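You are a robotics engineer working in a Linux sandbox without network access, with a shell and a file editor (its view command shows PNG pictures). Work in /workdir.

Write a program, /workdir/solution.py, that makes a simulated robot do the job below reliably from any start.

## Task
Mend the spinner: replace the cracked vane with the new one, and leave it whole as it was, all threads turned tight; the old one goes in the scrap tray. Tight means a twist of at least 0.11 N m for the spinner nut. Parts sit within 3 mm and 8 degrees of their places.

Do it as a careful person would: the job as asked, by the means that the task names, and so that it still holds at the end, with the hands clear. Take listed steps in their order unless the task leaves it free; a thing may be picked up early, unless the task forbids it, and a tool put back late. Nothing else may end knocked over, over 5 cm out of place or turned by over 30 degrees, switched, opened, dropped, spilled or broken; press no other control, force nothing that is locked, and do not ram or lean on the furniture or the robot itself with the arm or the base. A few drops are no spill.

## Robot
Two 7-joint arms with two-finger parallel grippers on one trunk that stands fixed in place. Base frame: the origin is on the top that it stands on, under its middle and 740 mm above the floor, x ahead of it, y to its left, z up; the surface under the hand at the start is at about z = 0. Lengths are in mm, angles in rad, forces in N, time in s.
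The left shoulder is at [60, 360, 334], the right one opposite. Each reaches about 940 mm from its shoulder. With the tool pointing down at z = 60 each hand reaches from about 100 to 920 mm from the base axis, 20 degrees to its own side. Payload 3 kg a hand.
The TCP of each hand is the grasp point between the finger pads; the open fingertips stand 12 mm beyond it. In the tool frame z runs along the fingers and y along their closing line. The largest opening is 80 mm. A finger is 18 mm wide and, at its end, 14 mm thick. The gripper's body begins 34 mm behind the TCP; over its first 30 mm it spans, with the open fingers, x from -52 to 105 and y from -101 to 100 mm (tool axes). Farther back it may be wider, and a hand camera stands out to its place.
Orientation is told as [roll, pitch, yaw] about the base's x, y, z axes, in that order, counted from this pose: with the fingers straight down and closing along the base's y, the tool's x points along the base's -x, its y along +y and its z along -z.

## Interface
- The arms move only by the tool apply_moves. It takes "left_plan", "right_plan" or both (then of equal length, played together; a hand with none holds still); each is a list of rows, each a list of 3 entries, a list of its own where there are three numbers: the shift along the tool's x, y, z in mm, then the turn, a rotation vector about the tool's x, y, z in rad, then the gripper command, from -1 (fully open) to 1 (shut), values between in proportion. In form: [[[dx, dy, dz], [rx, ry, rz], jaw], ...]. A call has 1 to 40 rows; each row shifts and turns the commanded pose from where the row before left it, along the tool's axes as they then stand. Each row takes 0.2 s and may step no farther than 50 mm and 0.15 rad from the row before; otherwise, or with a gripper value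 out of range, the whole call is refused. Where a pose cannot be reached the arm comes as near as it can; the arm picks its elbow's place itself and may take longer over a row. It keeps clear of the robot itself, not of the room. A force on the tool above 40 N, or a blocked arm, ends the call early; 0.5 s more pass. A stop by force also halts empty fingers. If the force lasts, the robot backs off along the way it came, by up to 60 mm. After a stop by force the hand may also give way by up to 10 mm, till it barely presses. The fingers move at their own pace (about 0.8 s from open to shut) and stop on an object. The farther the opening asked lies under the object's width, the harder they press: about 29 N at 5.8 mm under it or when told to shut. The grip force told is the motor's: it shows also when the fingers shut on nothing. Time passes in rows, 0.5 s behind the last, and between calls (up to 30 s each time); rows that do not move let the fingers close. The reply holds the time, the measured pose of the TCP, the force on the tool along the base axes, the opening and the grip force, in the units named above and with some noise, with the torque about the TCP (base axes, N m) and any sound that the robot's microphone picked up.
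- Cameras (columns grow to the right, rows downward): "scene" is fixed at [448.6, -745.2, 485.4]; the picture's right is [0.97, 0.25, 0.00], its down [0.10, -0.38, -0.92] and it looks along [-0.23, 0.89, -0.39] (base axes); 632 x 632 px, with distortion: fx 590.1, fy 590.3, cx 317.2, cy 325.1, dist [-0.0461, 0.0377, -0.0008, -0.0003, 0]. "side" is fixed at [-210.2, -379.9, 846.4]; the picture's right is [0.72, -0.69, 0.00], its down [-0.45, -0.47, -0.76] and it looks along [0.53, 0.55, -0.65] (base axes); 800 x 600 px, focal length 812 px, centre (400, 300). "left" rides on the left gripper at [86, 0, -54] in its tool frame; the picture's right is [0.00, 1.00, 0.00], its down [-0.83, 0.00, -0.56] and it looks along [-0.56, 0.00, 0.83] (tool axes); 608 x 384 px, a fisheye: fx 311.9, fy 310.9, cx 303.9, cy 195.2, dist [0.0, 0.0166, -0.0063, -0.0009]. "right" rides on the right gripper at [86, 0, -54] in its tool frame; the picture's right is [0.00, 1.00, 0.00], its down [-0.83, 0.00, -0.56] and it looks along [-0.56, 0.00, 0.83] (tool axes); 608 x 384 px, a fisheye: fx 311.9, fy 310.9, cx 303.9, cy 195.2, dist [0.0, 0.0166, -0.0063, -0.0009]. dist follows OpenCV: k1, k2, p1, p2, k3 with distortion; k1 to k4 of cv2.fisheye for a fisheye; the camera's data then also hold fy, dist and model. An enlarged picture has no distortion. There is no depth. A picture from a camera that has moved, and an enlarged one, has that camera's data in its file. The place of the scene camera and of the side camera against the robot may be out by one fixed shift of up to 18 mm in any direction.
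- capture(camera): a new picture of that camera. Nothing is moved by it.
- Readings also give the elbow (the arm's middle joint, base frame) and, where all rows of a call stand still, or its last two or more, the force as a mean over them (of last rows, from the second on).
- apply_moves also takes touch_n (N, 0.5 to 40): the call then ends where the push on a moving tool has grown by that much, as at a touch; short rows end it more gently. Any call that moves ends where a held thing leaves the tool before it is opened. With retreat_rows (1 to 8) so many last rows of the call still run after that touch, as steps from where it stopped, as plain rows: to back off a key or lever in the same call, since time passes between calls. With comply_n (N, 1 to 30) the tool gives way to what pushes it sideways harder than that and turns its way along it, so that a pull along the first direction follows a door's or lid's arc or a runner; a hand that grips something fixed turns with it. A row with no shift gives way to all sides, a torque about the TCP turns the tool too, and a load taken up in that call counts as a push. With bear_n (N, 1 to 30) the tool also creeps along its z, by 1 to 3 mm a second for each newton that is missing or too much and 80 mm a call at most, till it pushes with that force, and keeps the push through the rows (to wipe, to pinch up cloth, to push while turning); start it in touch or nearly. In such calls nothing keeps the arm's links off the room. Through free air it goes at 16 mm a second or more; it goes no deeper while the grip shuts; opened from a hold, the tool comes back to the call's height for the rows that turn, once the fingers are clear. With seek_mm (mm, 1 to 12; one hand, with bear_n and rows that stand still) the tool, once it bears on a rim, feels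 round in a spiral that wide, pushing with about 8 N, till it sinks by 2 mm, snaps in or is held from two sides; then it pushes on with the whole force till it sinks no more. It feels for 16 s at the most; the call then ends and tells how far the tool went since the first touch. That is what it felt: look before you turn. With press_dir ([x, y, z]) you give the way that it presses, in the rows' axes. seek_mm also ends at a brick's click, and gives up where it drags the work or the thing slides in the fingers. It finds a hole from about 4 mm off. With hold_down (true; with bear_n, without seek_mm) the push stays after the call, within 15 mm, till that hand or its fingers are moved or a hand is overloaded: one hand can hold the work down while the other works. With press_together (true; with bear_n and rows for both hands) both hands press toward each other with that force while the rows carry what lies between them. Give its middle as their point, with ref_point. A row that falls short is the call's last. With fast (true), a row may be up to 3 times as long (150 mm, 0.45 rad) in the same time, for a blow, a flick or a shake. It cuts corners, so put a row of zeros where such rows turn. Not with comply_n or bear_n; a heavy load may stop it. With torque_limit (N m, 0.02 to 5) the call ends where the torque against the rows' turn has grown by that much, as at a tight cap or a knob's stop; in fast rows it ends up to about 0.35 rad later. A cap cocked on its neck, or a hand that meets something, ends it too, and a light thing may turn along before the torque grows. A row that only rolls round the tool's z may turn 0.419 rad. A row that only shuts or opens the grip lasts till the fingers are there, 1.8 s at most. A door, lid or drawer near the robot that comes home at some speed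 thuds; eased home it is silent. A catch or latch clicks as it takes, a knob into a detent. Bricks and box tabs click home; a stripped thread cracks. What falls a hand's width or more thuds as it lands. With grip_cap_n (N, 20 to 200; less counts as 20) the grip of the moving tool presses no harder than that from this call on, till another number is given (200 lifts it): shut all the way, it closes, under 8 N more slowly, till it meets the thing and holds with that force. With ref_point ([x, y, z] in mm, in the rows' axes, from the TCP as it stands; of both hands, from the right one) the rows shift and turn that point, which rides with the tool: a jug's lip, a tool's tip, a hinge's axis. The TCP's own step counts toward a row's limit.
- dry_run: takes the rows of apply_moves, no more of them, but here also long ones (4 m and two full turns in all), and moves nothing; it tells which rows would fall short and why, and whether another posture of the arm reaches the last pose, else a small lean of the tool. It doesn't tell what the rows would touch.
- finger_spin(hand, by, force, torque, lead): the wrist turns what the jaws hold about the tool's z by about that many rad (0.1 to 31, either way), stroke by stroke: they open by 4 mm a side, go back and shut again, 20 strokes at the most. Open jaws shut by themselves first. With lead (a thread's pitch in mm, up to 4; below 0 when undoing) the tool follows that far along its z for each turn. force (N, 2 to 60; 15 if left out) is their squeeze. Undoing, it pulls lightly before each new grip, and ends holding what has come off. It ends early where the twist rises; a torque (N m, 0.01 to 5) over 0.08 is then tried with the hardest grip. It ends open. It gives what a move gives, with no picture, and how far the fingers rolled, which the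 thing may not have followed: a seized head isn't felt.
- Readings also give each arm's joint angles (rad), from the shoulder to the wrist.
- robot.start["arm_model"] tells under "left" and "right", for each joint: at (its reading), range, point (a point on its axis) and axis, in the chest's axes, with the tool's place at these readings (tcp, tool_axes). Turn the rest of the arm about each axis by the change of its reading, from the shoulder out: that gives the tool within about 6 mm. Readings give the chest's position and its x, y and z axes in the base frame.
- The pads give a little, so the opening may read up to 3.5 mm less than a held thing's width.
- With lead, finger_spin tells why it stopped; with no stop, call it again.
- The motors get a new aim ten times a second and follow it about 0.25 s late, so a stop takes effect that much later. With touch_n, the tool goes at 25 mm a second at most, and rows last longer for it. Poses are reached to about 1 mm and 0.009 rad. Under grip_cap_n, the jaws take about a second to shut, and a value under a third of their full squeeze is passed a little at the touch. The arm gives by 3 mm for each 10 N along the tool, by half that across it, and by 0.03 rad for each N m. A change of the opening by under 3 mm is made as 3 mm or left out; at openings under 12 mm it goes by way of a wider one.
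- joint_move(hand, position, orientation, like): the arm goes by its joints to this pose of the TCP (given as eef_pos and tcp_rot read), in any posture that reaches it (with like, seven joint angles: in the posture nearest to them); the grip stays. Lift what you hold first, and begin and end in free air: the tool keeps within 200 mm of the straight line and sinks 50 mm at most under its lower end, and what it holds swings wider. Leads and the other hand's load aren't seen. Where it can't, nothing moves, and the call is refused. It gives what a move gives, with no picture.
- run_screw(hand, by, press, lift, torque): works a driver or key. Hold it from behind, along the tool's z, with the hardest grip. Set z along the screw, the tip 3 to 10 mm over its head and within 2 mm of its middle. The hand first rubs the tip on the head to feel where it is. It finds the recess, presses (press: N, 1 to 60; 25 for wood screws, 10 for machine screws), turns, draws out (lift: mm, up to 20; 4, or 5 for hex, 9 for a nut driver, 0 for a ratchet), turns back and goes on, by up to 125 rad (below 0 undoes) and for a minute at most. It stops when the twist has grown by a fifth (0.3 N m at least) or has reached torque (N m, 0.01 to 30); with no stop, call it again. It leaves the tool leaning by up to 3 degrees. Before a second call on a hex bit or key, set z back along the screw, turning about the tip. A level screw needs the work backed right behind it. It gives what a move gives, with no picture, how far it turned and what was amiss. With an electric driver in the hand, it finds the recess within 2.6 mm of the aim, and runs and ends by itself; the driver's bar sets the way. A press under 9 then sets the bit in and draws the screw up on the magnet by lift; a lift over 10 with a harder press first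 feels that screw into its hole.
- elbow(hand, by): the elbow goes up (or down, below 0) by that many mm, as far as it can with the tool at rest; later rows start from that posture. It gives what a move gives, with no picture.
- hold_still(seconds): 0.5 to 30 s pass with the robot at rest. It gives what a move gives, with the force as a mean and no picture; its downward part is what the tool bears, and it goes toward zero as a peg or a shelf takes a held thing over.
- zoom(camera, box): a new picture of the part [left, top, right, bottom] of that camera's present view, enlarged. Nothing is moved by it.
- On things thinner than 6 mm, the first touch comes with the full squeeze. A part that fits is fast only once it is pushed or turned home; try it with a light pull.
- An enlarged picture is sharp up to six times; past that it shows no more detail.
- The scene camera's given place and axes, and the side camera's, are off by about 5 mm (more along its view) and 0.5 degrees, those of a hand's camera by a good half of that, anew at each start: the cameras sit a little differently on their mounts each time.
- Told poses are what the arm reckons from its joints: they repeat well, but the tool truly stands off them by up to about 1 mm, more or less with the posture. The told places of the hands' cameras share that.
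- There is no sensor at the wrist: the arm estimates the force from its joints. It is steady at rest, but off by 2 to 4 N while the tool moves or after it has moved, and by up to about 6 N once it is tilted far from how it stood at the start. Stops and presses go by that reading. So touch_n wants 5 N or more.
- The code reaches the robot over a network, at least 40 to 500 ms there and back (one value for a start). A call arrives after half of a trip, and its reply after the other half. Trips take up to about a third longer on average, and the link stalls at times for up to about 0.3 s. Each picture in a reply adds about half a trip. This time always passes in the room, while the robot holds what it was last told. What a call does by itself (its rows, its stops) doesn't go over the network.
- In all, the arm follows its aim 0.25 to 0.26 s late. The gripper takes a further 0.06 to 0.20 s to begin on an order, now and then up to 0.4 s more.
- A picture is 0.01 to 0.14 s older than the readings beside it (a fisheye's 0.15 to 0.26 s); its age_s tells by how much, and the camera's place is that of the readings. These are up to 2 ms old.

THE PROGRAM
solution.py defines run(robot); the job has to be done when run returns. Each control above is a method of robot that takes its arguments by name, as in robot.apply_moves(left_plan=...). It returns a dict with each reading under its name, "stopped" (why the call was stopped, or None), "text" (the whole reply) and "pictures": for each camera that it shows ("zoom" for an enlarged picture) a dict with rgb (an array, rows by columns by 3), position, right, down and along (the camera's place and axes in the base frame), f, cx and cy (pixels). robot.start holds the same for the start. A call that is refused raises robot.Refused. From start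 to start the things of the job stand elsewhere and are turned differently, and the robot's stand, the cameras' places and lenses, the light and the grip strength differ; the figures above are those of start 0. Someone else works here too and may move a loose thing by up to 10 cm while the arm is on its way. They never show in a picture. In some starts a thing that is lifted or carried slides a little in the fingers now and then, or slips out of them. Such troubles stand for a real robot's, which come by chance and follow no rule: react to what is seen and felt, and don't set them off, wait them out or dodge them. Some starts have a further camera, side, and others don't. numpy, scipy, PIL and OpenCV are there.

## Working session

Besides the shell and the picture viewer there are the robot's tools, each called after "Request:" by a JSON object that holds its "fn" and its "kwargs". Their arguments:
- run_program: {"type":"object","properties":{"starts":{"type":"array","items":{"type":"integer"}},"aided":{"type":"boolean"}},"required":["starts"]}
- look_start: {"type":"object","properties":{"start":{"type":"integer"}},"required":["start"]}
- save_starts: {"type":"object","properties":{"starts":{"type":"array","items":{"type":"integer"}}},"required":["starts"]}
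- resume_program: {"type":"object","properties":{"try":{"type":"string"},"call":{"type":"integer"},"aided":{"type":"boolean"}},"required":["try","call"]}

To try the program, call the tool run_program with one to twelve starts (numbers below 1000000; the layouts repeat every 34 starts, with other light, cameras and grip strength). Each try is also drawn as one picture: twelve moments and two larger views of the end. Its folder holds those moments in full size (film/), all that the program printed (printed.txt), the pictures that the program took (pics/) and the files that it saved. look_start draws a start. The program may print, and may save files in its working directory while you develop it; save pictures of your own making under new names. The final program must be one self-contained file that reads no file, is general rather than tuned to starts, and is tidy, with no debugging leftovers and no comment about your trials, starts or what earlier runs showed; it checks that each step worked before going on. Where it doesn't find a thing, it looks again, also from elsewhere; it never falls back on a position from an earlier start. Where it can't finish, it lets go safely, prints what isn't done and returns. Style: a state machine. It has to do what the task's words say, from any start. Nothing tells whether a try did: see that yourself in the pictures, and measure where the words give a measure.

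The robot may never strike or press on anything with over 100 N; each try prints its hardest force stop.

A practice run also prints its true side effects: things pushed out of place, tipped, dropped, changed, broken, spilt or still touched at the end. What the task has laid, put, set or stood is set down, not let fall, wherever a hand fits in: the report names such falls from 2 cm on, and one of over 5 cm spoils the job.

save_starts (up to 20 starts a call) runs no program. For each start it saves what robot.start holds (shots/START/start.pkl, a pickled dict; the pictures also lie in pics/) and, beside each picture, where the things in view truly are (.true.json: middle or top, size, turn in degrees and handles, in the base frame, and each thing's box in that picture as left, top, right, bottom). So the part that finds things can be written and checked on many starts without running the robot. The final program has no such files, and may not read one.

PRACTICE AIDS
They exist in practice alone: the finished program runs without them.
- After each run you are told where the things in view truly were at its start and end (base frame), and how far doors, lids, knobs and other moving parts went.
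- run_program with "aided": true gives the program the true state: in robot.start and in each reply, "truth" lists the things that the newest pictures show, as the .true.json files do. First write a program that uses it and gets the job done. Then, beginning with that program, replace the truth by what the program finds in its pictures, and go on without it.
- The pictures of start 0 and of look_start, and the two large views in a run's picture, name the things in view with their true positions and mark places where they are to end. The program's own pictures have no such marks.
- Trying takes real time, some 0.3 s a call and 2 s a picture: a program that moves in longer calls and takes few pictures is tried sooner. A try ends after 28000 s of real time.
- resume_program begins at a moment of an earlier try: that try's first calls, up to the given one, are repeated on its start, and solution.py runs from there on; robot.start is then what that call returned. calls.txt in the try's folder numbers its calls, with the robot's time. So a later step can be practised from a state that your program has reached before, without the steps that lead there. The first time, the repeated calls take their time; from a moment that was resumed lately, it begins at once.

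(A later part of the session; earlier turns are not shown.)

```bash
cd /workdir && cat src/e_hand.py src/f_job.py
```

```text
# ---------------------------------------------------------------- arms and hands

class Arm:
    """One arm: keeps track of its commanded pose and turns stances into rows."""

    def __init__(self, robot, name):
        self.robot, self.name = robot, name
        self.side = 1 if name == "left" else -1
        self.shoulder = np.array([60.0, 360.0 * self.side, 334.0])
        self.jaw = -1.0
        self.shunned = []  # stances that have been tried in vain
        self.adopt(robot.start)

    def read(self, key):
        return np.array(self.reply[f"{self.name}_{key}"], float)

    @property
    def tool(self):
        roll, tilt, yaw = self.read("tcp_rot")
        return tool_pose([*self.read("eef_pos"), yaw, tilt], roll)

    def adopt(self, reply):
        """Take the measured pose as the commanded one, as the robot does after a stop."""
        self.reply = reply
        self.aim = self.tool
        _, self.tilt, yaw = self.read("tcp_rot")
        guess = self.bearing(self.read("eef_pos")) + self.side * self.read("joint angles")[6]
        self.yaw = guess + wrap(yaw - guess)

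    @property
    def stance(self):
        return np.r_[self.aim[:3, 3], self.yaw, self.tilt]

    def bearing(self, place):
        return np.arctan2(place[1] - self.shoulder[1], place[0] - self.shoulder[0])

    def mid_yaw(self, place):
        """The yaw at which the wrist is in the middle of its range."""
        return self.bearing(place) - self.side * np.pi / 4

    def stance_for(self, pose, hold):
        """The stance that brings a part, held so, to that pose."""
        axes = (pose @ inv(hold))[:3, :3]
        yaw, tilt = np.arctan2(-axes[0, 1], axes[1, 1]), np.arctan2(axes[2, 0], -axes[2, 2])
        place = pose[:3, 3] - carry(tool_pose([0, 0, 0, yaw, tilt]), hold[:3, 3])
        return np.r_[place, self.mid_yaw(place) + wrap(yaw - self.mid_yaw(place)), tilt]

    def strain(self, stance):
        """How awkward a stance is for this arm."""
        reach = norm(carry(tool_pose(stance), -207 * UP) - self.shoulder)
        swing = self.side * (stance[3] - self.bearing(stance))
        mishaps = sum(alike(stance, other, 30) for other in self.shunned)
        return (((reach - 500) / 130) ** 2 + ((stance[3] - self.mid_yaw(stance)) / 2) ** 4
                + (np.sin(stance[4]) * (swing - 0.35) / 0.6) ** 2 + 2 * mishaps)

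    def row(self, shift=(0, 0, 0), turn=(0, 0, 0)):
        """One row, rounded as the robot rounds it, and booked."""
        shift, turn = np.round(shift, 1), np.round(turn, 3)
        self.aim = self.aim @ turned(turn, shift)
        return [shift.tolist(), turn.tolist(), self.jaw]

    def rows_to(self, stance, step=40.0, swing=0.125):
        gap = stance - self.stance
        count = int(np.ceil(max(norm(gap[:3]) / step, norm(gap[3:]) / swing) - 0.004))
        rows = []
        for between in np.linspace(self.stance, stance, count + 1)[1:]:
            move = inv(self.aim) @ tool_pose(between)
            turn = Rotation.from_matrix(move[:3, :3]).as_rotvec()
            rows.append(self.row(move[:3, 3], turn / max(1, norm(turn) / (1.16 * swing))))
        self.yaw, self.tilt = stance[3:]
        return rows

    def rows_over(self, stance, step=40.0, swing=0.125):
        """Rows that rise, cross over and sink to the stance; a short way is crossed lower down."""
        start = self.stance
        height = max(start[2], stance[2]) if alike(at_height(start, stance[2]), stance, 40) else SAFE_HEIGHT
        corners = [at_height(end, max(end[2], height)) for end in (start, stance)]
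        return [row for corner in (*corners, stance) for row in self.rows_to(corner, step, swing)]

    def rows_turning(self, angle, lead=0.0, step=0.418):
        """Rows that turn the upright tool about the vertical and follow a thread of that lead."""
        count = int(np.ceil(abs(angle) / step))
        heights = self.aim[2, 3] + np.linspace(0, lead * angle / (2 * np.pi), count + 1)[1:]
        self.yaw += round(angle / count, 3) * count
        return [self.row((0, 0, self.aim[2, 3] - z), (0, 0, -angle / count)) for z in heights]

    def rows_gripping(self, opening):
        self.jaw = float(np.clip(1 - opening / 40, -1, 1))
        return [self.row()]

    def reaches(self, stances):
        ghost = copy.copy(self)
        rows = [row for stance in stances for row in ghost.rows_over(stance, 200, 0.6)] or [ghost.row()]
        return "every row is in reach" in self.robot.dry_run(**{self.name + "_plan": rows})["text"]

    def play(self, rows, **options):
        """Run rows; tells why they were stopped, if they were."""
        for first in range(0, len(rows), 40):
            self.reply = self.robot.apply_moves(**{self.name + "_plan": rows[first:first + 40]}, **options)
            if self.reply["stopped"]:
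                self.adopt(self.reply)
                return self.reply["stopped"]
        return None

    def move(self, rows, **options):
        """Run rows through free air and check that they have arrived. Tells by how much they missed."""
        stopped = self.play(rows, **options)
        error = inv(self.aim) @ self.tool
        shift, turn = error[:3, 3], Rotation.from_matrix(error[:3, :3]).as_rotvec()
        if stopped or norm(shift) > 6 or norm(turn) > 0.05:
            self.adopt(self.reply)
            raise Trouble(stopped or f"the {self.name} arm fell short")
        self.aim = self.aim @ turned(turn / 2, shift / 2)
        return norm(shift)

    def travel(self, stance):
        """Go to a stance and come to rest there, so that a picture can be taken."""
        self.move(self.rows_over(stance) + [self.row()])

    def settle(self, stance):
        """Go a short way to a stance as exactly as the arm can."""
        for _ in range(3):
            if self.move(self.rows_to(stance, 15)) < 0.6:
                break

    def rise(self, height):
        self.travel(at_height(self.stance, max(height, self.stance[2])))

    def rest(self):
        self.travel(np.array([400, 400 * self.side, 400, 0, rad(30)]))


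class Hand(Arm):
    """An arm with its camera and the part that it carries."""

    def __init__(self, robot, name):
        super().__init__(robot, name)
        self.lens = View(robot.start["pictures"][name])
        self.mount = inv(self.tool) @ camera_pose(self.lens.pic)
        self.offset = np.zeros(3)  # from the camera's told place to its true one, in its own frame
        self.calibrated = False
        self.part = self.hold = None

    def calibrate(self):
        """Find the camera's true place on the hand from where it sees the wide open finger pads."""
        view = View(self.robot.capture(camera=self.name)["pictures"][self.name])
        tool = self.tool_in(view)
        pads = view.best_of(PAD_EDGES, tool, shifts((12, 9, 12), 1, tool[:3, :3]), 1, 0.5)
        pads, share = view.refine(PAD_EDGES, pads, (3, 3, 3, 0, 0, 0), (1, 0.6, 0.4), 0.4)
        self.calibrated = share > 0.65
        if self.calibrated:
            self.offset = (tool - pads)[:3, 3] @ camera_pose(view.pic)[:3, :3]
            self.mount = self.mount @ frame(self.offset)

    def tool_in(self, view):
        return camera_pose(view.pic) @ inv(self.mount)

    def picture(self, centre=None, half=0):
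        """The camera's whole view, or enlarged the part of it that reaches `half` mm round the centre."""
        if centre is None:
            pic = self.robot.capture(camera=self.name)["pictures"][self.name]
        else:
            local = carry(inv(self.tool @ self.mount), centre)
            corner = self.lens.clear.shape[::-1]
            pixel = np.clip(self.lens.pixels(carry(camera_pose(self.lens.pic), local)), 0, corner)
            size = max(50, self.lens.pic["f"] * np.arctan(half / norm(local)))
            box = np.clip([pixel - size, pixel + size], 0, corner).astype(int)
            pic = self.robot.zoom(camera=self.name, box=box.ravel().tolist())["pictures"]["zoom"]
        view = View(dict(pic, position=carry(camera_pose(pic), self.offset)))
        view.hide(gripper(self.read("opening")), self.tool_in(view))
        return view

    def look(self, centre=None, half=0):
        """A picture of what lies beyond the hand and its load."""
        view = self.picture(centre, half)
        if self.part:
            view.hide(self.part.shape, self.tool_in(view) @ self.hold)
        return view

    def inspect(self, part):
        """Measure how a part lies between the fingers; tells whether it was seen well."""
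        view = self.picture(carry(self.load, part.height * UP), part.zoom)
        tool = self.tool_in(view)
        slides = shifts((7, 0.8, 7), 0.4, tool[:3, :3])
        pose = view.best_of(HUB_TOP if part.bladed else part.shape, tool @ self.hold, slides, 0.4)
        if part.bladed:
            top = carry(pose, part.height * UP)
            pitches, spins = turns(top, tool[:3, 1], np.r_[-15:16:1.5]), turns(top, pose[:3, 2], np.r_[-15:16])
            pose = view.best_of(part.shape, pose, [pitch @ spin for pitch in pitches for spin in spins], 0.6)
        pose, share = view.refine(part.shape, pose, (2, 2, 2, 0.05, 0.05, 0.05 * part.bladed))
        if share > 0.5:
            self.hold = inv(tool) @ pose
        return share > 0.5

    def height_of(self, part):
        """How high a part between the fingers is seen to stand; as booked if it cannot be made out."""
        self.hold = inv(self.tool) @ part.pose
        self.inspect(part)
        return self.load[2, 3]

    @property
    def load(self):
        """The pose of the part in the fingers."""
        return self.tool @ self.hold

    def feels(self, part):
        return -3.5 < self.read("opening") - part.width < 1.5

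    def play(self, rows, **options):
        stopped = super().play(rows, **options)
        if self.part and not self.feels(self.part):
            raise Trouble(f"the {self.part.name} slipped out of the fingers")
        return stopped

    def lower(self, pose, step, touch):
        """Lower the load to a pose; tells whether it got there without meeting anything."""
        stance = self.stance_for(pose, self.hold)
        if self.play(self.rows_to(at_height(stance, stance[2] + 3), step), touch_n=touch):
            return False
        return not self.play(self.rows_to(at_height(stance, stance[2] - 0.5), 2))

    def let_go(self, part):
        self.part = None
        self.play(self.rows_gripping(part.opening))

    def viewpoint(self, stance, rod):
        """The stance near that one from which the rod's tip is seen best."""
        if stance[4] < rad(20):
            return np.r_[rod[:2], 255, stance[3:]]
        eye = carry(tool_pose([0, 0, 0, *stance[3:]]), self.mount[:3, 3])
        return np.r_[(rod - eye + 7 * heading(stance[3]))[:2], 273, stance[3:]]

    def lookouts(self, place):
        """Options for stances high up from which the camera looks at that place."""
        for tilt in rad([10, 34]):
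            eye = tool_pose([0, 0, SAFE_HEIGHT, 0, tilt]) @ self.mount
            spot = frame(eye[:3, 3] - eye[:3, 2] * eye[2, 3] / eye[2, 2])
            for pose in spun(frame(place * (1, 1, 0)), np.arange(0, 360, 30)):
                yield Option(self, self.mount @ inv(eye) @ spot, pose)


class Option:
    """One way to have a part at a pose: the hand, its hold, and the stances there and at the best goal."""

    def __init__(self, hand, hold, pose, cost=0.0, goals=()):
        self.hand, self.hold, self.pose = hand, hold, pose
        self.stances = [hand.stance_for(pose, hold)]
        if goals:
            self.stances.append(min((hand.stance_for(goal, hold) for goal in goals), key=hand.strain))
        self.cost = cost + sum(map(hand.strain, self.stances))


# ---------------------------------------------------------------- the job

class Job:
    """The state machine: each state does one step, checks it and returns the next state."""

    MOST_STEPS, MOST_TROUBLES = 300, 20

    def __init__(self, robot):
        self.robot, self.scene = robot, Scene()
        self.left, self.right = self.hands = Hand(robot, "left"), Hand(robot, "right")
        self.hand, self.part, self.option = self.left, self.scene.nut, None
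        self.checked = False

    def run(self):
        state, troubles = self.calibrate, 0
        for _ in range(self.MOST_STEPS):
            try:
                state = state()
            except (Trouble, self.robot.Refused) as trouble:
                print(f"{state.__name__}: {trouble}")
                troubles += 1
                state = self.recover if troubles < self.MOST_TROUBLES else None
            if state is None:
                break
        self.finish()

    # -- getting to know the bench

    def calibrate(self):
        for hand in self.hands:
            if not hand.calibrated:
                hand.calibrate()
            if not hand.calibrated:
                hand.play(hand.rows_gripping(80))
                hand.rest()
                hand.calibrate()
        return self.survey

    def survey(self):
        scene = self.scene
        self.use(self.right)
        for tilt, things in ((0, [scene.leaflet]), (15, [scene.leaflet]), (34, [scene.board, scene.foot, scene.tray])):
            self.hand.travel(np.r_[BENCH_MIDDLE[:2], 400, 0, rad(tilt)])
            view = self.hand.look()
            for thing in things:
                scene.seek(thing, view, BENCH_MIDDLE, 400)
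        scene.new.pose = scene.board.pose
        return self.choose

    def search(self):
        """Look for what is missing: from here, from round its last place, then all over the bench."""
        scene, thing = self.scene, self.scene.missing()
        places = [thing.place] * 4 + BENCH_TILES * 2
        thing.looks += 1
        if thing.looks == len(places) + 1 and isinstance(thing, Part):
            scene.put_on_rod(thing, settled=False)
            return self.choose
        if thing.looks > len(places):
            print(f"The {thing.name} is nowhere to be seen.")
            return None
        place = scene.on_ground(places[thing.looks - 1])
        if thing.looks > 1:
            hands = [self.hand] if self.hand.part else self.hands
            if not self.plan([option for hand in hands for option in hand.lookouts(place)]):
                return self.search
            self.hand.shunned.append(self.option.stances[0])
            self.hand.travel(self.option.stances[0])
        view = self.hand.look()
        if not isinstance(thing, Part):
            scene.seek(thing, view, place, 170)
            return self.choose
        for middle in thing.candidates(scene.masked(view, thing), place, 170):
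            middle += (middle - view.eye) * (scene.ground(middle) - place[2]) / (middle - view.eye)[2]
            if thing.score < 0.45:
                scene.identify(thing, self.hand.look(middle, thing.zoom), thing.rests(scene.on_ground(middle)))
        return self.choose

    def choose(self):
        if self.scene.missing():
            return self.search
        if self.hand.part:
< truncated lines 336-348 >
...e
        if self.plan([Option(hand, hold, frame(60 * UP) @ pose, cost)
                      for hand in self.hands for pose, hold, cost in part.holds(rad([0, 15]))]):
            self.hand.travel(self.option.stances[0])
            self.look_at(part)
        return self.choose

    def approach(self):
        """Choose how to take the part, hover by it and see that it is still there."""
        scene, part = self.scene, self.part
        on_rod = part in scene.stack
        holds = list(part.holds([part.tilt] if on_rod else rad([-25, -12, 0, 15, 30, 45])))
        goals = scene.goals(part) if part.bladed else ()
        if not self.plan([Option(hand, hold, pose, cost, goals if part.suits_rod(hold) else ())
                          for hand in self.hands for pose, hold, cost in holds]):
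            part.score = 0.0
            raise Trouble(f"no hand can get at the {part.name}")
        hand, stance = self.hand, self.option.stances[0]
        hand.hold, part.pose = self.option.hold, self.option.pose
        hand.let_go(part)
        if on_rod:
            return self.grasp if self.sight_spinner(stance) else self.choose
        hand.travel(at_height(stance, stance[2] + 50))
        return self.grasp if self.look_at(part) < 6 else self.choose

    def grasp(self):
        scene, hand, part = self.scene, self.hand, self.part
        on_rod = part in scene.stack
        stance = hand.stance_for(part.pose, hand.hold)
        hand.settle(at_height(stance, hand.stance[2]))
        hand.move(hand.rows_to(stance, 12), touch_n=12)
        if not on_rod:
            if self.look_at(part, [spun(part.pose, np.arange(-6, 7, 3) if part.bladed else [0])]) > 6:
                raise Trouble(f"the {part.name} is not between the fingers")
            hand.settle(hand.stance_for(part.pose, hand.hold))
        hand.play(hand.rows_gripping(0))
        if not hand.feels(part):
            if on_rod and not part.settled:
                scene.lose(part, part.place)
            raise Trouble(f"the fingers did not close on the {part.name}")
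        if on_rod and part is scene.nut:
            return self.unscrew
        scene.take(part)
        hand.part, part.looks = part, 0
        return self.lift

    def unscrew(self):
        scene, hand, nut = self.scene, self.hand, self.scene.nut
        nut.settled = False
        hand.play(hand.rows_turning(0.24, LEAD, 0.03))
        self.wind(2 * np.pi * (NUT_FREE - nut.place[2]) / LEAD + 9)
        nut.pose[2, 3] = hand.height_of(nut)
        if nut.place[2] < NUT_FREE - 2.5:
            raise Trouble("the nut is still on the thread")
        scene.take(nut)
        hand.part = nut
        return self.lift

    def lift(self):
        hand = self.hand
        place = hand.load[:3, 3]
        rise = (TIP_HEIGHT + 14 if self.scene.over_rod(place) else 45) - place[2]
        if rise > 1:
            hand.move(hand.rows_to(at_height(hand.stance, hand.stance[2] + rise), 12), touch_n=15)
        return self.choose

    # -- putting down

    def deliver(self):
        """Choose where the load goes: to its goal if its turn has come and the hold allows it."""
        scene, hand, part = self.scene, self.hand, self.part
        if part is not scene.next_part():
            return self.park
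        options = [Option(hand, hand.hold, goal) for goal in scene.goals(part)]
        if part is scene.cracked and rad(-30) < upright_tilt(hand.hold) < rad(60):
            return self.scrap if self.plan(options) else self.park
        return self.fit if part.suits_rod(hand.hold) and self.plan(options) else self.park

    def park(self):
        """Choose a free spot for the load, and the tilt that sets it down as upright as the bench allows."""
        hand, part = self.hand, self.part
        upright, spots = upright_tilt(hand.hold), self.scene.free_spots(part)[:80]
        body = gripper(part.opening) + HAND_BODY
        options, tilts = [], {np.clip(upright, rad(low), rad(high)) for low, high in TILT_RANGES}
        for tilt in sorted(tilts):
            pose = part.rested(tool_pose([0, 0, 0, 0, tilt]) @ hand.hold, 0 * UP)
            if carry(pose @ inv(hand.hold), body.skin)[:, 2].min() > 0.5:
                options += [Option(hand, hand.hold, frame(spot) @ turn @ pose, cost + 15 * abs(tilt - upright))
                            for turn in turns(0 * UP, UP, np.arange(0, 360, 20)) for spot, cost in spots]
        if not self.plan(options):
            raise Trouble(f"there is no room to put the {part.name} down")
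        return self.set_down

    def scrap(self):
        """Hover over the tray and see that it is still there."""
        scene, hand, tray = self.scene, self.hand, self.scene.tray
        hand.travel(at_height(self.option.stances[0], SAFE_HEIGHT))
        expected, tray.score = tray.place, 0.0
        scene.seek(tray, hand.look(), expected, 120)
        if not tray.score or norm(tray.place - expected) > 12:
            return self.choose
        self.option.pose, tray.looks = frame(tray.place - expected) @ self.option.pose, 0
        return self.set_down

    def set_down(self):
        """Hover with the load, see that it has not swung in the fingers, and lower it."""
        scene, hand, part, pose = self.scene, self.hand, self.part, self.option.pose
        hand.travel(hand.stance_for(frame(35 * UP) @ pose, hand.hold))
        hand.inspect(part)
        if abs(wrap(upright_tilt(hand.hold) - upright_tilt(self.option.hold))) > rad(6):
            return self.choose
        pose = part.rested(hand.load, np.r_[part.middle(hand.load)[:2], part.lowest(pose)])
        if not hand.lower(pose, 8, 10):
            raise Trouble(f"the {part.name} met something on its way down")
        hand.let_go(part)
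        scene.put_down(part, pose)
        hand.rise(hand.stance[2] + 50)
        self.look_at(part)
        return self.choose

    def fit(self):
        """Thread the load onto the rod and lower it to its seat."""
        scene, hand, part = self.scene, self.hand, self.part
        if not self.sight_spinner(self.option.stances[0]):
            return self.choose
        if not (hand.inspect(part) and part.suits_rod(hand.hold)):
            return self.park
        seat = min(scene.goals(part), key=lambda goal: abs(wrap(yaw_of(goal) - yaw_of(self.option.pose))))
        above = hand.stance_for(frame((TIP_HEIGHT + 5 - seat[2, 3]) * UP) @ seat, hand.hold)
        hand.move(hand.rows_to(at_height(above, hand.stance[2]), 15))
        hand.settle(above)
        if not hand.lower(seat, *((4, 9) if part is scene.nut else (12, 12))):
            raise Trouble(f"the {part.name} did not slide down the rod")
        hand.let_go(part)
        scene.put_on_rod(part, settled=part in (scene.spacer, scene.washer))
        if part is scene.nut:
            return self.screw
        hand.rise(255)
        return self.verify if part.bladed else self.choose

    def verify(self):
        """See that the vane just let go of is on the rod and lies in line with those below it."""
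        scene, hand, vane = self.scene, self.hand, self.part
        hand.travel(hand.viewpoint(hand.stance, scene.foot.place))
        skew = scene.skew(vane, hand.look())
        if skew is None:
            scene.lose(vane, vane.place)
        else:
            vane.pose, vane.settled = scene.seat(vane) @ turned(skew * UP), abs(skew) < rad(3.5)
        return self.choose

    # -- the nut

    def screw(self):
        """Take the nut afresh, upright and centred, and run it down the thread."""
        hand, nut = self.hand, self.scene.nut
        hand.settle(np.r_[nut.place + FINGER_ROOM * UP, hand.yaw, 0])
        hand.play(hand.rows_gripping(0))
        self.wind(2 * np.pi * (NUT_SEAT - nut.place[2]) / LEAD)
        return self.tighten

    def tighten(self):
        hand, nut = self.hand, self.scene.nut
        for _ in range(5):
            hand.play(hand.rows_gripping(35) + hand.rows_turning(hand.mid_yaw(nut.place) + 1.2 - hand.yaw))
            hand.adopt(self.robot.finger_spin(hand=hand.name, by=2.5, lead=LEAD, force=20, torque=0.2))
            if "torque asked for" in hand.reply["text"] and any(self.resists() for _ in range(8)):
                break
        else:
            raise Trouble("the nut does not get tight")
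        nut.pose[2, 3] = hand.height_of(nut)
        if nut.place[2] > NUT_SEAT + 2.5:
            raise Trouble("the nut binds before it is home")
        nut.settled = True
        hand.rise(255)
        return self.choose

    def check(self):
        """Look the finished work over: the vanes in line, and the cracked one still in the tray."""
        scene, self.checked = self.scene, True
        self.use(self.right)
        hand, rod = self.hand, scene.foot.place
        yaw = hand.mid_yaw(rod) + wrap(yaw_of(scene.foot.pose) + np.pi / 2 - hand.mid_yaw(rod), np.pi)
        hand.travel(np.r_[rod[:2], 255, yaw, 0])
        view = hand.look()
        red = scene.skew(scene.red, view)
        for vane in (scene.new, scene.green):
            skew = scene.skew(vane, view)
            if red is not None and skew is not None:
                vane.pose, vane.settled = scene.seat(vane) @ turned(skew * UP), abs(skew - red) < rad(6)
        hand.travel(np.r_[scene.tray.place[:2], SAFE_HEIGHT, 0, rad(20)])
        self.look_at(scene.cracked)
        return self.choose

    # -- mishaps and the end

    def recover(self):
        """Find out what the hand still holds, and get it clear."""
        scene, hand, part = self.scene, self.hand, self.part
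        if self.option and (not hand.part or hand.feels(part)):
            hand.shunned.append(self.option.stances[0])
        if hand.part and hand.feels(part):
            return self.lift
        threaded = hand.part and scene.over_rod(hand.load[:3, 3])
        if threaded:
            scene.put_on_rod(part, settled=False)
        elif hand.part:
            scene.lose(part, hand.load[:3, 3])
        hand.let_go(part)
        hand.rise(255 if scene.over_rod(hand.stance[:3]) else 100)
        if threaded and part.bladed:
            return self.verify
        return self.choose if scene.foot.score or scene.foot.looks else self.calibrate

    def finish(self):
        """Put down what is still held, take the hands away and tell what is left undone."""
        for step in (self.lift, self.park, self.set_down, self.unload, self.hand.rest):
            try:
                if self.hand.part or step == self.hand.rest:
                    step()
            except (Trouble, self.robot.Refused) as trouble:
                print(f"{step.__name__}: {trouble}")
        undone = self.scene.undone()
        print("Not done: " + "; ".join(undone) if undone else "The spinner is mended.")

    def unload(self):
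        """Lower the load right here till it bears on something, and let go."""
        hand = self.hand
        hand.part = None
        hand.play(hand.rows_to(at_height(hand.stance, FINGER_ROOM), 12), touch_n=8)
        hand.let_go(self.part)

    # -- helpers

    def use(self, hand):
        """Work with that hand from now on, with the other one out of the way."""
        if hand is not self.hand:
            self.hand.rest()
            self.hand = hand

    def plan(self, options):
        """Settle on the cheapest option that leaves the hand room and is within reach; tells if there is one."""
        scene, part, self.option = self.scene, self.part, None
        obstacles = [scene.obstacles(part, at_rod) for at_rod in (False, True)]
        body = gripper(part.opening) + HAND_BODY
        laden = body + part.shape.at(self.hand.hold) if self.hand.part else body
        queue, failed = sorted((option.cost, i, False) for i, option in enumerate(options))[:1500], []
        while queue and len(failed) < 40:
            cost, i, has_room = heapq.heappop(queue)
            option = options[i]
            if not has_room:
                tool = tool_pose(option.stances[0])
                skin = carry(tool, body.skin)
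                gap = laden.at(tool).gap(obstacles[int(scene.over_rod(option.pose[:3, 3]))])
                if gap > 2 and (skin[:, 2] > scene.ground(skin)).all():
                    heapq.heappush(queue, (cost + 4 * max(0, 1 - gap / 25) ** 2, i, True))
            elif not any(option.hand is other.hand and alike(option.stances[0], other.stances[0], 60) for other in failed):
                self.use(option.hand)
                if option.hand.reaches(option.stances):
                    self.option = option
                    return True
                failed.append(option)
        return False

    def look_at(self, part, groups=None):
        """Book how a loose part lies, as seen from close by; tells how far that is from how it was booked."""
        scene, booked, part.score = self.scene, part.pose, 0.0
        scene.identify(part, self.hand.look(part.middle(), part.zoom), groups or part.rests(scene.on_ground(part.middle())))
        return norm(carry(part.pose, part.shape.skin) - carry(booked, part.shape.skin), axis=1).max() if part.score else np.inf

    def sight_spinner(self, stance):
        """Hover by the rod and book its exact place; tells whether it was about where it was expected."""
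        scene, hand, foot = self.scene, self.hand, self.scene.foot
        expected = foot.place
        hand.travel(hand.viewpoint(stance, expected))
        if not scene.align_spinner(hand.look()):
            foot.score = 0.0
            raise Trouble("the spinner is not to be seen from here")
        scene.find_tip(hand.look(foot.place + TIP_HEIGHT * UP, 30), from_above=stance[4] >= rad(20))
        foot.looks = 0
        return norm(foot.place - expected) < 8

    def wind(self, angle):
        """Turn the gripped nut by that angle in long strokes of the wrist; above 0 undoes it."""
        hand, nut, way = self.hand, self.scene.nut, np.sign(angle)
        middle = hand.mid_yaw(nut.place)
        while abs(angle) > 0.1:
            rows = []
            if way * (hand.yaw - middle) > 2:
                rows = hand.rows_gripping(35) + hand.rows_turning(middle - 2.5 * way - hand.yaw) + hand.rows_gripping(0)
            stroke = way * min(abs(angle), 2.5 - way * (hand.yaw - middle))
            stopped = hand.play(rows + hand.rows_turning(stroke, LEAD))
            if stopped or not hand.feels(nut):
                raise Trouble(stopped or "the fingers lost the nut")
            angle -= stroke
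            nut.pose[2, 3] = np.clip(nut.place[2] + LEAD * stroke / (2 * np.pi), NUT_SEAT, NUT_FREE)

    def resists(self):
        """Turn the nut on a little; tells whether it took a twist well above what counts as tight."""
        hand = self.hand
        hand.play(hand.rows_gripping(0))
        before = hand.read("moment")[2]
        hand.play(hand.rows_turning(-0.04) + [hand.row()] * 2)
        held = hand.read("moment")[2]
        hand.play(hand.rows_gripping(35))
        return held - hand.read("moment")[2] > 0.16 or held - before > 0.33


def run(robot):
    Job(robot).run()
```

```bash
cd /workdir && cat src/c_view.py src/d_scene.py
```

```text
# ---------------------------------------------------------------- pictures

def camera_pose(pic):
    return frame(pic["position"], np.transpose([pic["right"], pic["down"], pic["along"]]))


class View:
    """A fisheye or an enlarged picture, with a mask of the pixels that may show what is looked for."""

    def __init__(self, pic):
        self.pic, self.eye = pic, pic["position"]
        self.log = np.log(pic["rgb"].astype(np.float32) + 12)
        self.clear = np.ones(self.log.shape[:2], np.float32)

    def pixels(self, points):
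        pic, rays = self.pic, points - self.eye
        x, y, z = rays @ pic["right"], rays @ pic["down"], rays @ pic["along"]
        if pic.get("model") == "fisheye":
            r = np.hypot(x, y) + 1e-9
            angle = np.minimum(np.arctan2(r, z), 1.6)
            scale = angle * np.polyval([*pic["dist"][::-1], 1.0], angle ** 2) / r
        else:
            scale = 1 / np.maximum(z, 1e-3)
        return np.stack([pic["cx"] + pic["f"] * x * scale, pic["cy"] + pic.get("fy", pic["f"]) * y * scale], -1)

    def scale(self, points):
        """Pixels for each millimetre there."""
        return self.pic["f"] / np.median(norm(points - self.eye, axis=-1))

    @staticmethod
    def sample(image, pixels):
        pixels = pixels.astype(np.float32)
        return cv2.remap(image, pixels[..., 0], pixels[..., 1], cv2.INTER_LINEAR)

    def silhouette(self, shape, pose):
        mask = np.zeros(self.clear.shape, np.uint8)
        for solid in shape.solids:
            points = carry(pose @ solid.pose, solid.skin)
            points = points[(points - self.eye) @ self.pic["along"] > 0.1 * norm(points - self.eye, axis=1)]
            if len(points):
                cv2.fillConvexPoly(mask, cv2.convexHull(np.int32(8 * self.pixels(points))), 1, shift=3)
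        return mask

    def hide(self, shape, pose=np.eye(4)):
        self.clear[self.silhouette(shape, pose) > 0] = 0

    def overhead(self, centre, size, grain):
        """The picture as it falls on the level plane through `centre`, `grain` mm to a pixel."""
        steps = grain * np.arange(-size, size + 1)
        xs, ys = np.meshgrid(steps, -steps)
        pixels = self.pixels(centre + np.dstack([xs, ys, 0 * xs]))
        smooth = cv2.GaussianBlur(self.pic["rgb"], (0, 0), max(0.3, 0.4 * grain * self.scale(centre)))
        x, y, z = (self.eye - centre) / grain
        top = View(dict(rgb=self.sample(smooth, pixels), position=self.eye, f=z, cx=size + x, cy=size - y,
                        right=heading(0), down=heading(-np.pi / 2), along=-UP))
        top.clear = np.float32(self.sample(self.clear, pixels) > 0.99)
        return top

    def evidence(self, hue, window):
        """From 1 where a pixel stands out from its surroundings by that hue to -1 where it does not."""
        level = self.log @ np.float32(hue)
        level -= np.median(level[self.clear > 0]) if self.clear.any() else 0
        coded = np.uint8(np.clip(128 + 40 * level * self.clear, 0, 255))
        around = (cv2.medianBlur(coded, min(window | 1, 255)).astype(np.float32) - 128) / 40
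        return np.where(self.clear > 0, np.clip(2 * (level - around) - 1, -1, 1), np.float32(-0.7))

    def search(self, shape, hue, poses, span, grain, count=1):
        """Shift poses, which stand at one place, by up to `span` to where silhouette and colour fit best.

        Gives the best few as pairs of a score (up to 1) and a pose."""
        skin = carry(poses[0], shape.skin)
        middle = (skin.min(0) + skin.max(0)) / 2
        extent = norm(skin - middle, axis=1).max()
        reach, play = int(1.6 * extent / grain) + 4, int(span / grain)
        top = self.overhead(middle, reach + play, grain)
        evidence = top.evidence(hue, 4 * reach)
        margin = cv2.getStructuringElement(cv2.MORPH_ELLIPSE, (2 * int(max(0.15 * extent, 4) / grain) + 3,) * 2)
        scores, window = [], slice(play, play + 2 * reach + 1)
        for pose in poses:
            inside = top.silhouette(shape, pose)[window, window]
            around = cv2.dilate(inside, margin) - inside
            template = np.float32(inside / max(inside.sum(), 1) - around / max(around.sum(), 1)) / 2
            scores.append(cv2.matchTemplate(evidence, template, cv2.TM_CCORR))
        best, which, found = np.max(scores, 0), np.argmax(scores, 0), []
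        for _ in range(count):
            row, column = np.unravel_index(best.argmax(), best.shape)
            shift = grain * np.array([column - play, play - row, 0])
            found.append((best[row, column], frame(shift) @ poses[which[row, column]]))
            cv2.circle(best, (int(column), int(row)), max(reach // 2, int(20 / grain)), -1, -1)
        return found

    def outline(self, shape, pose):
        """The edges of a shape that this picture can show, and the directions across them in it."""
        points, tangents = shape.outline(carry(inv(pose), self.eye))
        pixels = self.pixels(carry(pose, points))
        along = self.pixels(carry(pose, points + 0.1 * tangents)) - pixels
        shown = self.sample(self.clear, pixels[None])[0] > 0.99
        return points[shown], (along[:, ::-1] * [1, -1] / (norm(along, axis=1)[:, None] + 1e-9))[shown]

    def jumps(self, pixels, normals, blur):
        """How much the colour changes across these pixels."""
        image = cv2.GaussianBlur(self.log, (0, 0), blur)
        ahead, behind = self.sample(image, pixels + blur * normals), self.sample(image, pixels - blur * normals)
        return np.sqrt(((ahead - behind) ** 2).mean(-1)) * (np.minimum(ahead, behind).min(-1) > 2.4)

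    def try_moves(self, shape, pose, moves, grain, faint=0.1):
        """Find which of the moves, about `grain` apart, lays the outline best on edges; gives a score and the pose."""
        local, normals = self.outline(shape, pose)
        if len(local) < 10:
            return 0.0, pose
        points = carry(pose, local)
        pixels = self.pixels(points @ moves[:, :3, :3].transpose(0, 2, 1) + moves[:, None, :3, 3])
        jumps = self.jumps(pixels, normals, max(0.7, 0.5 * grain * self.scale(points)))
        scores = (jumps / (jumps + faint)).mean(1)
        return scores.max(), moves[scores.argmax()] @ pose

    def best_of(self, shape, pose, moves, grain, faint=0.1):
        return self.try_moves(shape, pose, np.array(moves), grain, faint)[1]

    def refine(self, shape, pose, slack, reaches=(1.0, 0.7, 0.5, 0.4, 0.3, 0.25), faint=0.1):
        """Draw a pose on till its outline lies on edges, which are sought within ever shorter reaches.

        `slack` tells how far it is expected to shift and to turn, along and about its own axes.
        Gives the pose and the share of its outline that lies on an edge."""
        slack, moved, offsets = np.array(slack, float), np.zeros(6), np.linspace(-1.5, 1.5, 31)
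        for reach in reaches:
            local, normals = self.outline(shape, pose)
            if len(local) < 10:
                return pose, 0.0
            pixels = self.pixels(carry(pose, local))
            width = max(reach * self.scale(carry(pose, local)), 1.0)
            jumps = self.jumps(pixels + width * offsets[:, None, None] * normals, normals, max(0.7, width / 4))
            peaks = (jumps >= np.roll(jumps, 1, 0)) & (jumps >= np.roll(jumps, -1, 0)) & (jumps > faint / 3)
            votes = peaks * jumps / (jumps + faint) * np.exp(-offsets[:, None] ** 2)
            misses, weights = width * offsets[votes.argmax(0)], votes.max(0) ** 2
            nudged = [carry(pose @ turned(way[3:], way[:3]), local) for way in np.diag(0.01 * slack)]
            slopes = ((self.pixels(np.array(nudged)) - pixels) * normals).sum(-1) / 0.01
            weighted = slopes * weights / (0.7 * width) ** 2
            step = np.linalg.solve(weighted @ slopes.T + np.eye(6), weighted @ misses - moved)
            moved += step
            pose = pose @ turned(slack[3:] * step[3:], slack[:3] * step[:3])
        return pose, np.mean(weights > 0.1)


# ---------------------------------------------------------------- the things on the bench

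BENCH_MIDDLE = np.array([330.0, 40.0, 0.0])
BENCH_TILES = [np.array([x, y, 0.0]) for y in (40, 340, -260) for x in (240, 480)]


class Thing:
    """Something to be found by its shape and hue; it may be turned by `sweep` degrees either way."""

    def __init__(self, name, shape, hue, least=0.2, grain=2, sweep=0, mark=None):
        self.name, self.shape, self.hue, self.mark = name, shape, hue, mark or shape
        self.least, self.grain, self.sweep = least, grain, sweep
        self.pose = frame(BENCH_MIDDLE)
        self.score = 0.0  # how well it was seen, 0 while it is missing
        self.looks = 0  # how many looks have been spent on finding it

    @property
    def place(self):
        return self.pose[:3, 3]

    def angles(self, sweep, step):
        return np.arange(-sweep, sweep + 0.1, step) if self.sweep else [0]

    def match(self, view, centre, span):
        """The best pose for it within `span` of the centre, and its score, which is 0 if too poor."""
        poses = spun(frame(centre, self.pose[:3, :3]), self.angles(self.sweep, 6))
        found = [view.search(self.mark, self.hue, spun(pose, self.angles(6, 1.5)), 20, self.grain / 2)[0]
                 for _, pose in view.search(self.mark, self.hue, poses, span, self.grain, 3)]
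        score, pose = max(found, key=lambda pair: pair[0])
        slack = (5, 5, 0, 0, 0, 0.05 if self.sweep else 0)
        pose, share = view.refine(self.shape, pose, slack, self.grain * np.array([2, 1.25, 1, 0.75]))
        return pose, score * share if score * share > self.least else 0.0


class Part(Thing):
    """A part that goes on the rod at the height `seat`; the hand leans by `tilt` there to stay clear of the rod."""

    def __init__(self, name, shape, hue, seat, tilt, figure=None):
        super().__init__(name, shape, hue)
        self.seat, self.tilt, self.figure = seat, rad(tilt), figure
        self.bladed, self.reversible = shape is VANE, shape is not NUT and not figure
        self.hub = shape.solids[0]
        self.width, self.height = 2 * self.hub.radius, self.hub.top
        self.opening = self.width + 14
        self.zoom = 85 if self.bladed else 30
        self.pose = frame(BENCH_MIDDLE + seat * UP)
        self.settled = True  # false while it is in doubt whether it sits right (the nut: tight) on the rod
        self.tumbled = False  # true while it is in doubt which way up it stands

    # -- poses

    def middle(self, pose=None):
        return carry(self.pose if pose is None else pose, self.height / 2 * UP)

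    def lowest(self, pose):
        return carry(pose, self.shape.skin)[:, 2].min()

    def rested(self, pose, place):
        """The pose shifted so that the part lies on that place."""
        return frame(place - (*self.middle(pose)[:2], self.lowest(pose))) @ pose

    def rests(self, place):
        """All the poses in which it can lie on that place, in groups that differ in their heading only."""
        for lean, slope in RESTS[self.shape]:
            pose = self.rested(turned((0, rad(slope), 0)) @ turned((rad(lean), 0, 0)), place)
            yaws = np.arange(0, 180, 4) if self.bladed else np.arange(0, 360, 15) if lean % 180 else [0]
            yield [turn @ pose for turn in turns(place, UP, yaws)]

    # -- seeing

    def candidates(self, view, centre, span):
        """The places within `span` of the centre where, by its colour, its middle may be."""
        poses = [pose for group in list(self.rests(centre))[:1 + self.bladed] for pose in group[::3]]
        return [self.middle(pose) for score, pose in view.search(self.shape, self.hue, poses, span, 2, 5) if score > 0.15]

    def locate(self, view, groups):
        """Its exact pose, within some 10 mm of one in these groups, and its score, which is 0 if too poor."""
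        if self.bladed:
            guesses = [view.search(VANE, self.hue, group, 25, 1)[0] for group in groups]
            slack, reaches = (4, 4, 4, 0.2, 0.1, 0.1), (5, 4, 3, 3, 2, 2, 1.5, 1, 0.7, 0.5, 0.4)
        else:
            moves = shifts((9, 9, 0), 0.7)
            guesses = [view.try_moves(self.shape, pose, moves, 0.7) for group in groups for pose in group]
            slack, reaches = (1.5, 1.5, 1.5, 0.08, 0.08, 0), (1.5, 1.2, 1, 0.7, 0.5, 0.4, 0.3)
        guesses.sort(key=lambda guess: -guess[0])
        fits = [view.refine(self.shape, pose, slack, reaches) for _, pose in guesses[:4]]
        pose, share = max(fits, key=lambda fit: fit[1])
        colour, _ = view.search(self.shape, self.hue, [pose], 1, 1)[0]
        if self.hue in (BLACK, WHITE):  # in shade or on the foot these hardly stand out
            colour = max(colour, 0.35)
        return self.oriented(view, pose), colour * share if colour * share > self.least else 0.0

    def oriented(self, view, pose):
        """Of the poses that show the same outline, the one that fits its figures or else its booked pose."""
        if self.shape is not NUT and self.reading(view, pose) + 0.01 * pose[:3, 2] @ self.pose[:3, 2] < 0:
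            pose = upended(pose, self.height)
        spin = yaw_of(inv(pose) @ self.pose)
        return pose @ turned(UP * (np.pi * round(spin / np.pi) if self.bladed else spin))

    def reading(self, view, pose):
        """Above 0 if the figures on its paddles read upright in that pose, below 0 if upside down, else 0."""
        if not self.figure:
            return 0.0
        line = np.int32(8 * (np.array(self.figure) * (4, -4) + (19, 26)))
        glyph = np.float32(cv2.polylines(np.zeros((53, 39), np.uint8), [line], False, 255, 8, cv2.LINE_AA, 3))
        face = np.sign(carry(inv(pose), view.eye)[1])
        across, down = np.meshgrid(*[np.arange(-8, 8.1, 0.25)] * 2)
        verdict = 0.0
        for side in SIDES:
            points = np.dstack([52 * side - face * across, 0 * across + 1.6 * face, 20 - down])
            patch = view.sample(view.log, view.pixels(carry(pose, points))).sum(-1)
            fits = [cv2.matchTemplate(patch, way, cv2.TM_CCOEFF_NORMED).max() for way in (glyph, cv2.flip(glyph, -1))]
            verdict += (fits[0] - fits[1]) * (max(fits) > 0.7)
        return verdict

    # -- holding

    def suits_rod(self, hold):
        return abs(upright_tilt(hold) - self.tilt) < rad(7 if self.tilt else 16)

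    def yaws(self, pose):
        """The yaws at which the fingers can close across its axis, each with a cost."""
        axis = pose[:3, 2]
        if abs(axis[2]) < 0.99:
            return [(np.arctan2(axis[1], axis[0]) + turn, 0) for turn in (0, np.pi)]
        if not self.bladed:
            return [(yaw, 0) for yaw in rad(np.arange(0, 360, 10))]
        skews = rad(np.arange(-50, 51, 10)) if axis[2] > 0 else [0]
        return [(yaw_of(pose) + side * np.pi / 2 + skew, (skew / 0.7) ** 2) for side in SIDES for skew in skews]

    def holds(self, tilts):
        """The ways to take it by its upper end: each the part's pose, a hold and a cost.

        A hold costs more if the part has to be taken again, and more still if it cannot be stood up with it."""
        poses = [self.pose, upended(self.pose, self.height)]
        poses = [pose for pose in poses if pose[2, 2] > -0.5] if self.reversible else poses[:1]
        for pose in poses:
            along = self.height * (pose[2, 2] > -0.5) if self.bladed else (self.hub.bottom + self.height) / 2
            x, y, z = carry(pose, along * UP)
            for tilt in tilts:
                sin, cos = np.sin(tilt), np.cos(tilt)
                height = max(z - 2 + 4.2 * abs(sin), self.lowest(pose) + FINGER_ROOM * cos + 9.9 * abs(sin))
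                for yaw, cost in self.yaws(pose):
                    hold = inv(tool_pose([*(x, y, height) + 2.8 * sin * heading(yaw), yaw, tilt])) @ pose
                    upright = upright_tilt(hold)
                    lean = upright - np.clip(upright, rad(-30), rad(70 if self.bladed else 50))
                    yield pose, hold, cost + 6 * (not self.suits_rod(hold)) + 15 * abs(lean)


class Scene:
    """What is known about the things and how far the job has come."""

    def __init__(self):
        self.leaflet = Thing("leaflet", LEAFLET, PAPER, 0.09, grain=4, sweep=18, mark=LEAFLET_HEM)
        self.board = Thing("vane board", BOARD, WOOD, 0.2, grain=4, sweep=90)
        self.tray = Thing("scrap tray", TRAY, SHADE, 0.15, grain=3, sweep=90)
        self.foot = Thing("spinner", FOOT, BLACK, 0.15, grain=4)
        self.red = Part("red vane", VANE, RED, 42, 45)
        self.cracked = Part("cracked vane", VANE, BLUE, 96, 45)
        self.new = Part("new vane", VANE, BLUE, 96, 45, THREE)
        self.spacer = Part("spacer", SPACER, WHITE, 136, 45)
        self.green = Part("green vane", VANE, GREEN, 150, 45, FIVE)
        self.washer = Part("washer", WASHER, BLACK, 190, 0)
        self.nut = Part("nut", NUT, BRASS, NUT_SEAT, 0)
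        self.order = [self.red, self.new, self.spacer, self.green, self.washer, self.nut]
        self.stack = [self.cracked if part is self.new else part for part in self.order]
        self.loose = [self.new]

    # -- progress

    def missing(self):
        return next((thing for thing in (self.foot, self.board, self.tray, *self.loose) if not thing.score), None)

    def scrapped(self):
        vane = self.cracked
        return vane in self.loose and vane.score and self.in_tray(carry(vane.pose, VANE.skin)).all()

    def next_part(self):
        """The part to be moved next, or None if all are where they belong."""
        if any(part is not wanted or not part.settled for part, wanted in zip(self.stack, self.order)):
            return self.stack[-1]
        if not self.scrapped():
            return self.cracked
        return self.order[len(self.stack)] if len(self.stack) < len(self.order) else None

    def undone(self):
        tasks = [] if self.scrapped() else ["the cracked vane is not in the scrap tray"]
        return tasks + [f"the {part.name} is not {'screwed tight' if part is self.nut else 'in its place'}"
                        for part in self.order if part not in self.stack or not part.settled]

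    def take(self, part):
        """Book that a part is neither on the rod nor on the bench."""
        self.stack = [other for other in self.stack if other is not part]
        self.loose = [other for other in self.loose if other is not part]

    def put_on_rod(self, part, settled):
        self.take(part)
        part.pose, part.settled, part.tumbled = self.seat(part), settled, False
        self.stack.append(part)

    def put_down(self, part, pose):
        self.take(part)
        part.pose = pose
        self.loose.append(part)

    def lose(self, part, place):
        """Book that a part has fallen from somewhere above that place."""
        self.put_down(part, frame(self.on_ground(place)))
        part.score, part.tumbled = 0.0, bool(part.figure)

    # -- places

    def over_rod(self, place):
        return norm((place - self.foot.place)[:2]) < 20 and place[2] > 35

    def seat(self, part):
        """The pose in which a part comes to rest when it is let go on the rod."""
        return self.foot.pose @ frame(UP * (NUT_FREE if part is self.nut else part.seat))

    def place_spinner(self, pose):
        pose = turned(yaw_of(pose) * UP, pose[:3, 3] * (1, 1, 0))
        for part in self.stack:
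            part.pose = pose @ inv(self.foot.pose) @ part.pose
        self.foot.pose = pose

    def ground(self, points):
        """The height of what lies under these points: the bench, the board, the tray's floor or the foot."""
        low = points * (1, 1, 0) + UP
        decks = BOARD.at(self.board.pose), TRAY_FLOOR.at(self.tray.pose), FOOT.at(self.foot.pose)
        return np.max([deck.skin[:, 2].max() * (deck.distance(low) < 0) for deck in decks], 0)

    def on_ground(self, place):
        return np.r_[place[:2], self.ground(place)]

    def in_tray(self, points):
        return (np.abs(carry(inv(self.tray.pose), points)[..., :2]) < (96, 76)).all(-1)

    def goals(self, part):
        """The poses in which a part may end."""
        if part is self.cracked:
            return spun(frame(4 * UP) @ self.tray.pose, np.r_[-50:51:10, 130:231:10])
        return spun(self.seat(part), (0, 180) if part.bladed else np.arange(0, 360, 10))

    def furniture(self):
        return TRUNK + WALLS + LEAFLET_STAND.at(self.leaflet.pose) if self.leaflet.score else TRUNK + WALLS

    def obstacles(self, part, at_rod=False):
        shape = self.furniture() + PEGS.at(self.board.pose) + TRAY.at(self.tray.pose)
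        if not at_rod:
            shape += MAST.at(self.foot.pose)
        return sum((other.shape.at(other.pose) for other in self.loose if other is not part and other.score), shape)

    def free_spots(self, part):
        """Level places near the spinner with room round them, above all from tall things; each with a cost."""
        spots = lattice((175, 350, 0), 25) + (375, 50, 0)
        spots[:, 2] = self.ground(spots)
        level = np.ptp(self.ground(spots[:, None] + lattice((25, 25, 0), 25)), axis=1) == 0
        room, open_air = self.obstacles(part).distance(spots + 15 * UP), self.furniture().distance(spots + 15 * UP)
        costs = (6 * np.maximum(0, 1 - room / 100) ** 2 + 10 * np.maximum(0, 1 - open_air / 180) ** 2
                 + norm(spots - self.foot.place, axis=1) / 300)
        free = level & (room > 30) & ~self.in_tray(spots)
        return [(spots[i], costs[i]) for i in np.argsort(costs) if free[i]]

    # -- seeing

    def masked(self, view, thing):
        """The view without what could be mistaken for that thing."""
        view = copy.copy(view)
        view.clear = view.clear.copy()
        view.hide(TRUNK)
        others = [self.leaflet, *self.loose] + [self.foot] * (thing is self.tray)
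        for other in others:
            if other.score and other is not thing:
                view.hide(other.shape, other.pose)
        if self.foot.score and thing is not self.foot:
            for other in self.stack:
                view.hide(other.shape, other.pose)
        return view

    def seek(self, thing, view, centre, span):
        """Look for a large thing within `span` of the centre, and book it if it shows better than before."""
        pose, score = thing.match(self.masked(view, thing), centre * (1, 1, 0), span)
        if score > thing.score and thing is self.foot:
            self.place_spinner(pose)
            self.align_spinner(view)
        elif score > thing.score:
            thing.pose = pose
        thing.score = max(score, thing.score)

    def identify(self, part, view, groups):
        """Look for a loose part near the poses in these groups, and book it if it shows better than before."""
        pose, score = part.locate(self.masked(view, part), groups)
        if score <= part.score:
            return
        middle, axis = part.middle(pose), pose[:3, 2]
        if abs(axis[2]) > 0.95:
            pose = turned(np.cross(axis, np.sign(axis[2]) * UP), middle) @ frame(-middle) @ pose
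        ray, rise = middle - view.eye, self.ground(middle) - part.lowest(pose)
        if abs(rise) < 5 or not part.bladed:
            pose = frame(ray * rise / ray[2]) @ pose
        part.pose, part.score = pose, score

    def align_spinner(self, view):
        """Book the spinner's place and heading; tells whether it was seen near its booked place."""
        parts = [part for part in self.stack if part.settled]
        vane = [part for part in parts if part.bladed][-1]
        _, pose = view.search(VANE, vane.hue, spun(self.seat(vane), np.arange(-90, 90, 2)), 10, 1)[0]
        shape = sum((part.shape.at(frame(part.seat * UP)) for part in parts), FOOT)
        pose = view.best_of(shape, frame(self.foot.place, pose[:3, :3]), shifts((10, 10, 0), 0.75), 0.75)
        pose, share = view.refine(shape, pose, (2, 2, 0, 0, 0, 0.03), (1.4, 1, 0.7, 0.5))
        if share > 0.48:
            self.place_spinner(pose)
        return share > 0.48

    def skew(self, vane, view):
        """By how much a vane on the rod is seen to be turned from the spinner's heading; None if it is not there."""
        seat = self.seat(vane)
        colour, pose = view.search(VANE, vane.hue, spun(seat, np.arange(-90, 90, 2)), 4, 0.5)[0]
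        pose, share = view.refine(VANE, pose, (1, 1, 0, 0, 0, 0.03))
        return wrap(yaw_of(pose) - yaw_of(seat), np.pi) if colour > 0.2 and share > 0.3 else None

    def find_tip(self, view, from_above):
        """Book the rod's place more exactly from its tip, if that shows well."""
        pose, top = self.foot.pose, self.stack[-1]
        if from_above:
            pose = view.best_of(TIP_FACE, pose, shifts((3.5, 3.5, 0), 0.25), 0.25, 0.4)
            pose, share = view.refine(TIP_FACE, pose, (1, 1, 0, 0, 0, 0), (0.3, 0.25, 0.2), 0.3)
        else:
            shape = TIP + Shape(top.hub).at(frame(top.place[2] * UP))
            pose = view.best_of(shape, pose, shifts((5, 5, 0), 0.3), 0.3)
            pose, share = view.refine(shape, pose, (1, 1, 0, 0, 0, 0), (0.5, 0.4, 0.3, 0.25))
            if top is not self.nut:
                pose = view.best_of(TIP, pose, shifts((1.2, 1.2, 0), 0.15), 0.2)
                pose, _ = view.refine(TIP, pose, (1, 1, 0, 0, 0, 0), (0.3, 0.25, 0.2))
        if share > 0.4 and norm(pose[:3, 3] - self.foot.place) < 3:
            self.place_spinner(pose)
```

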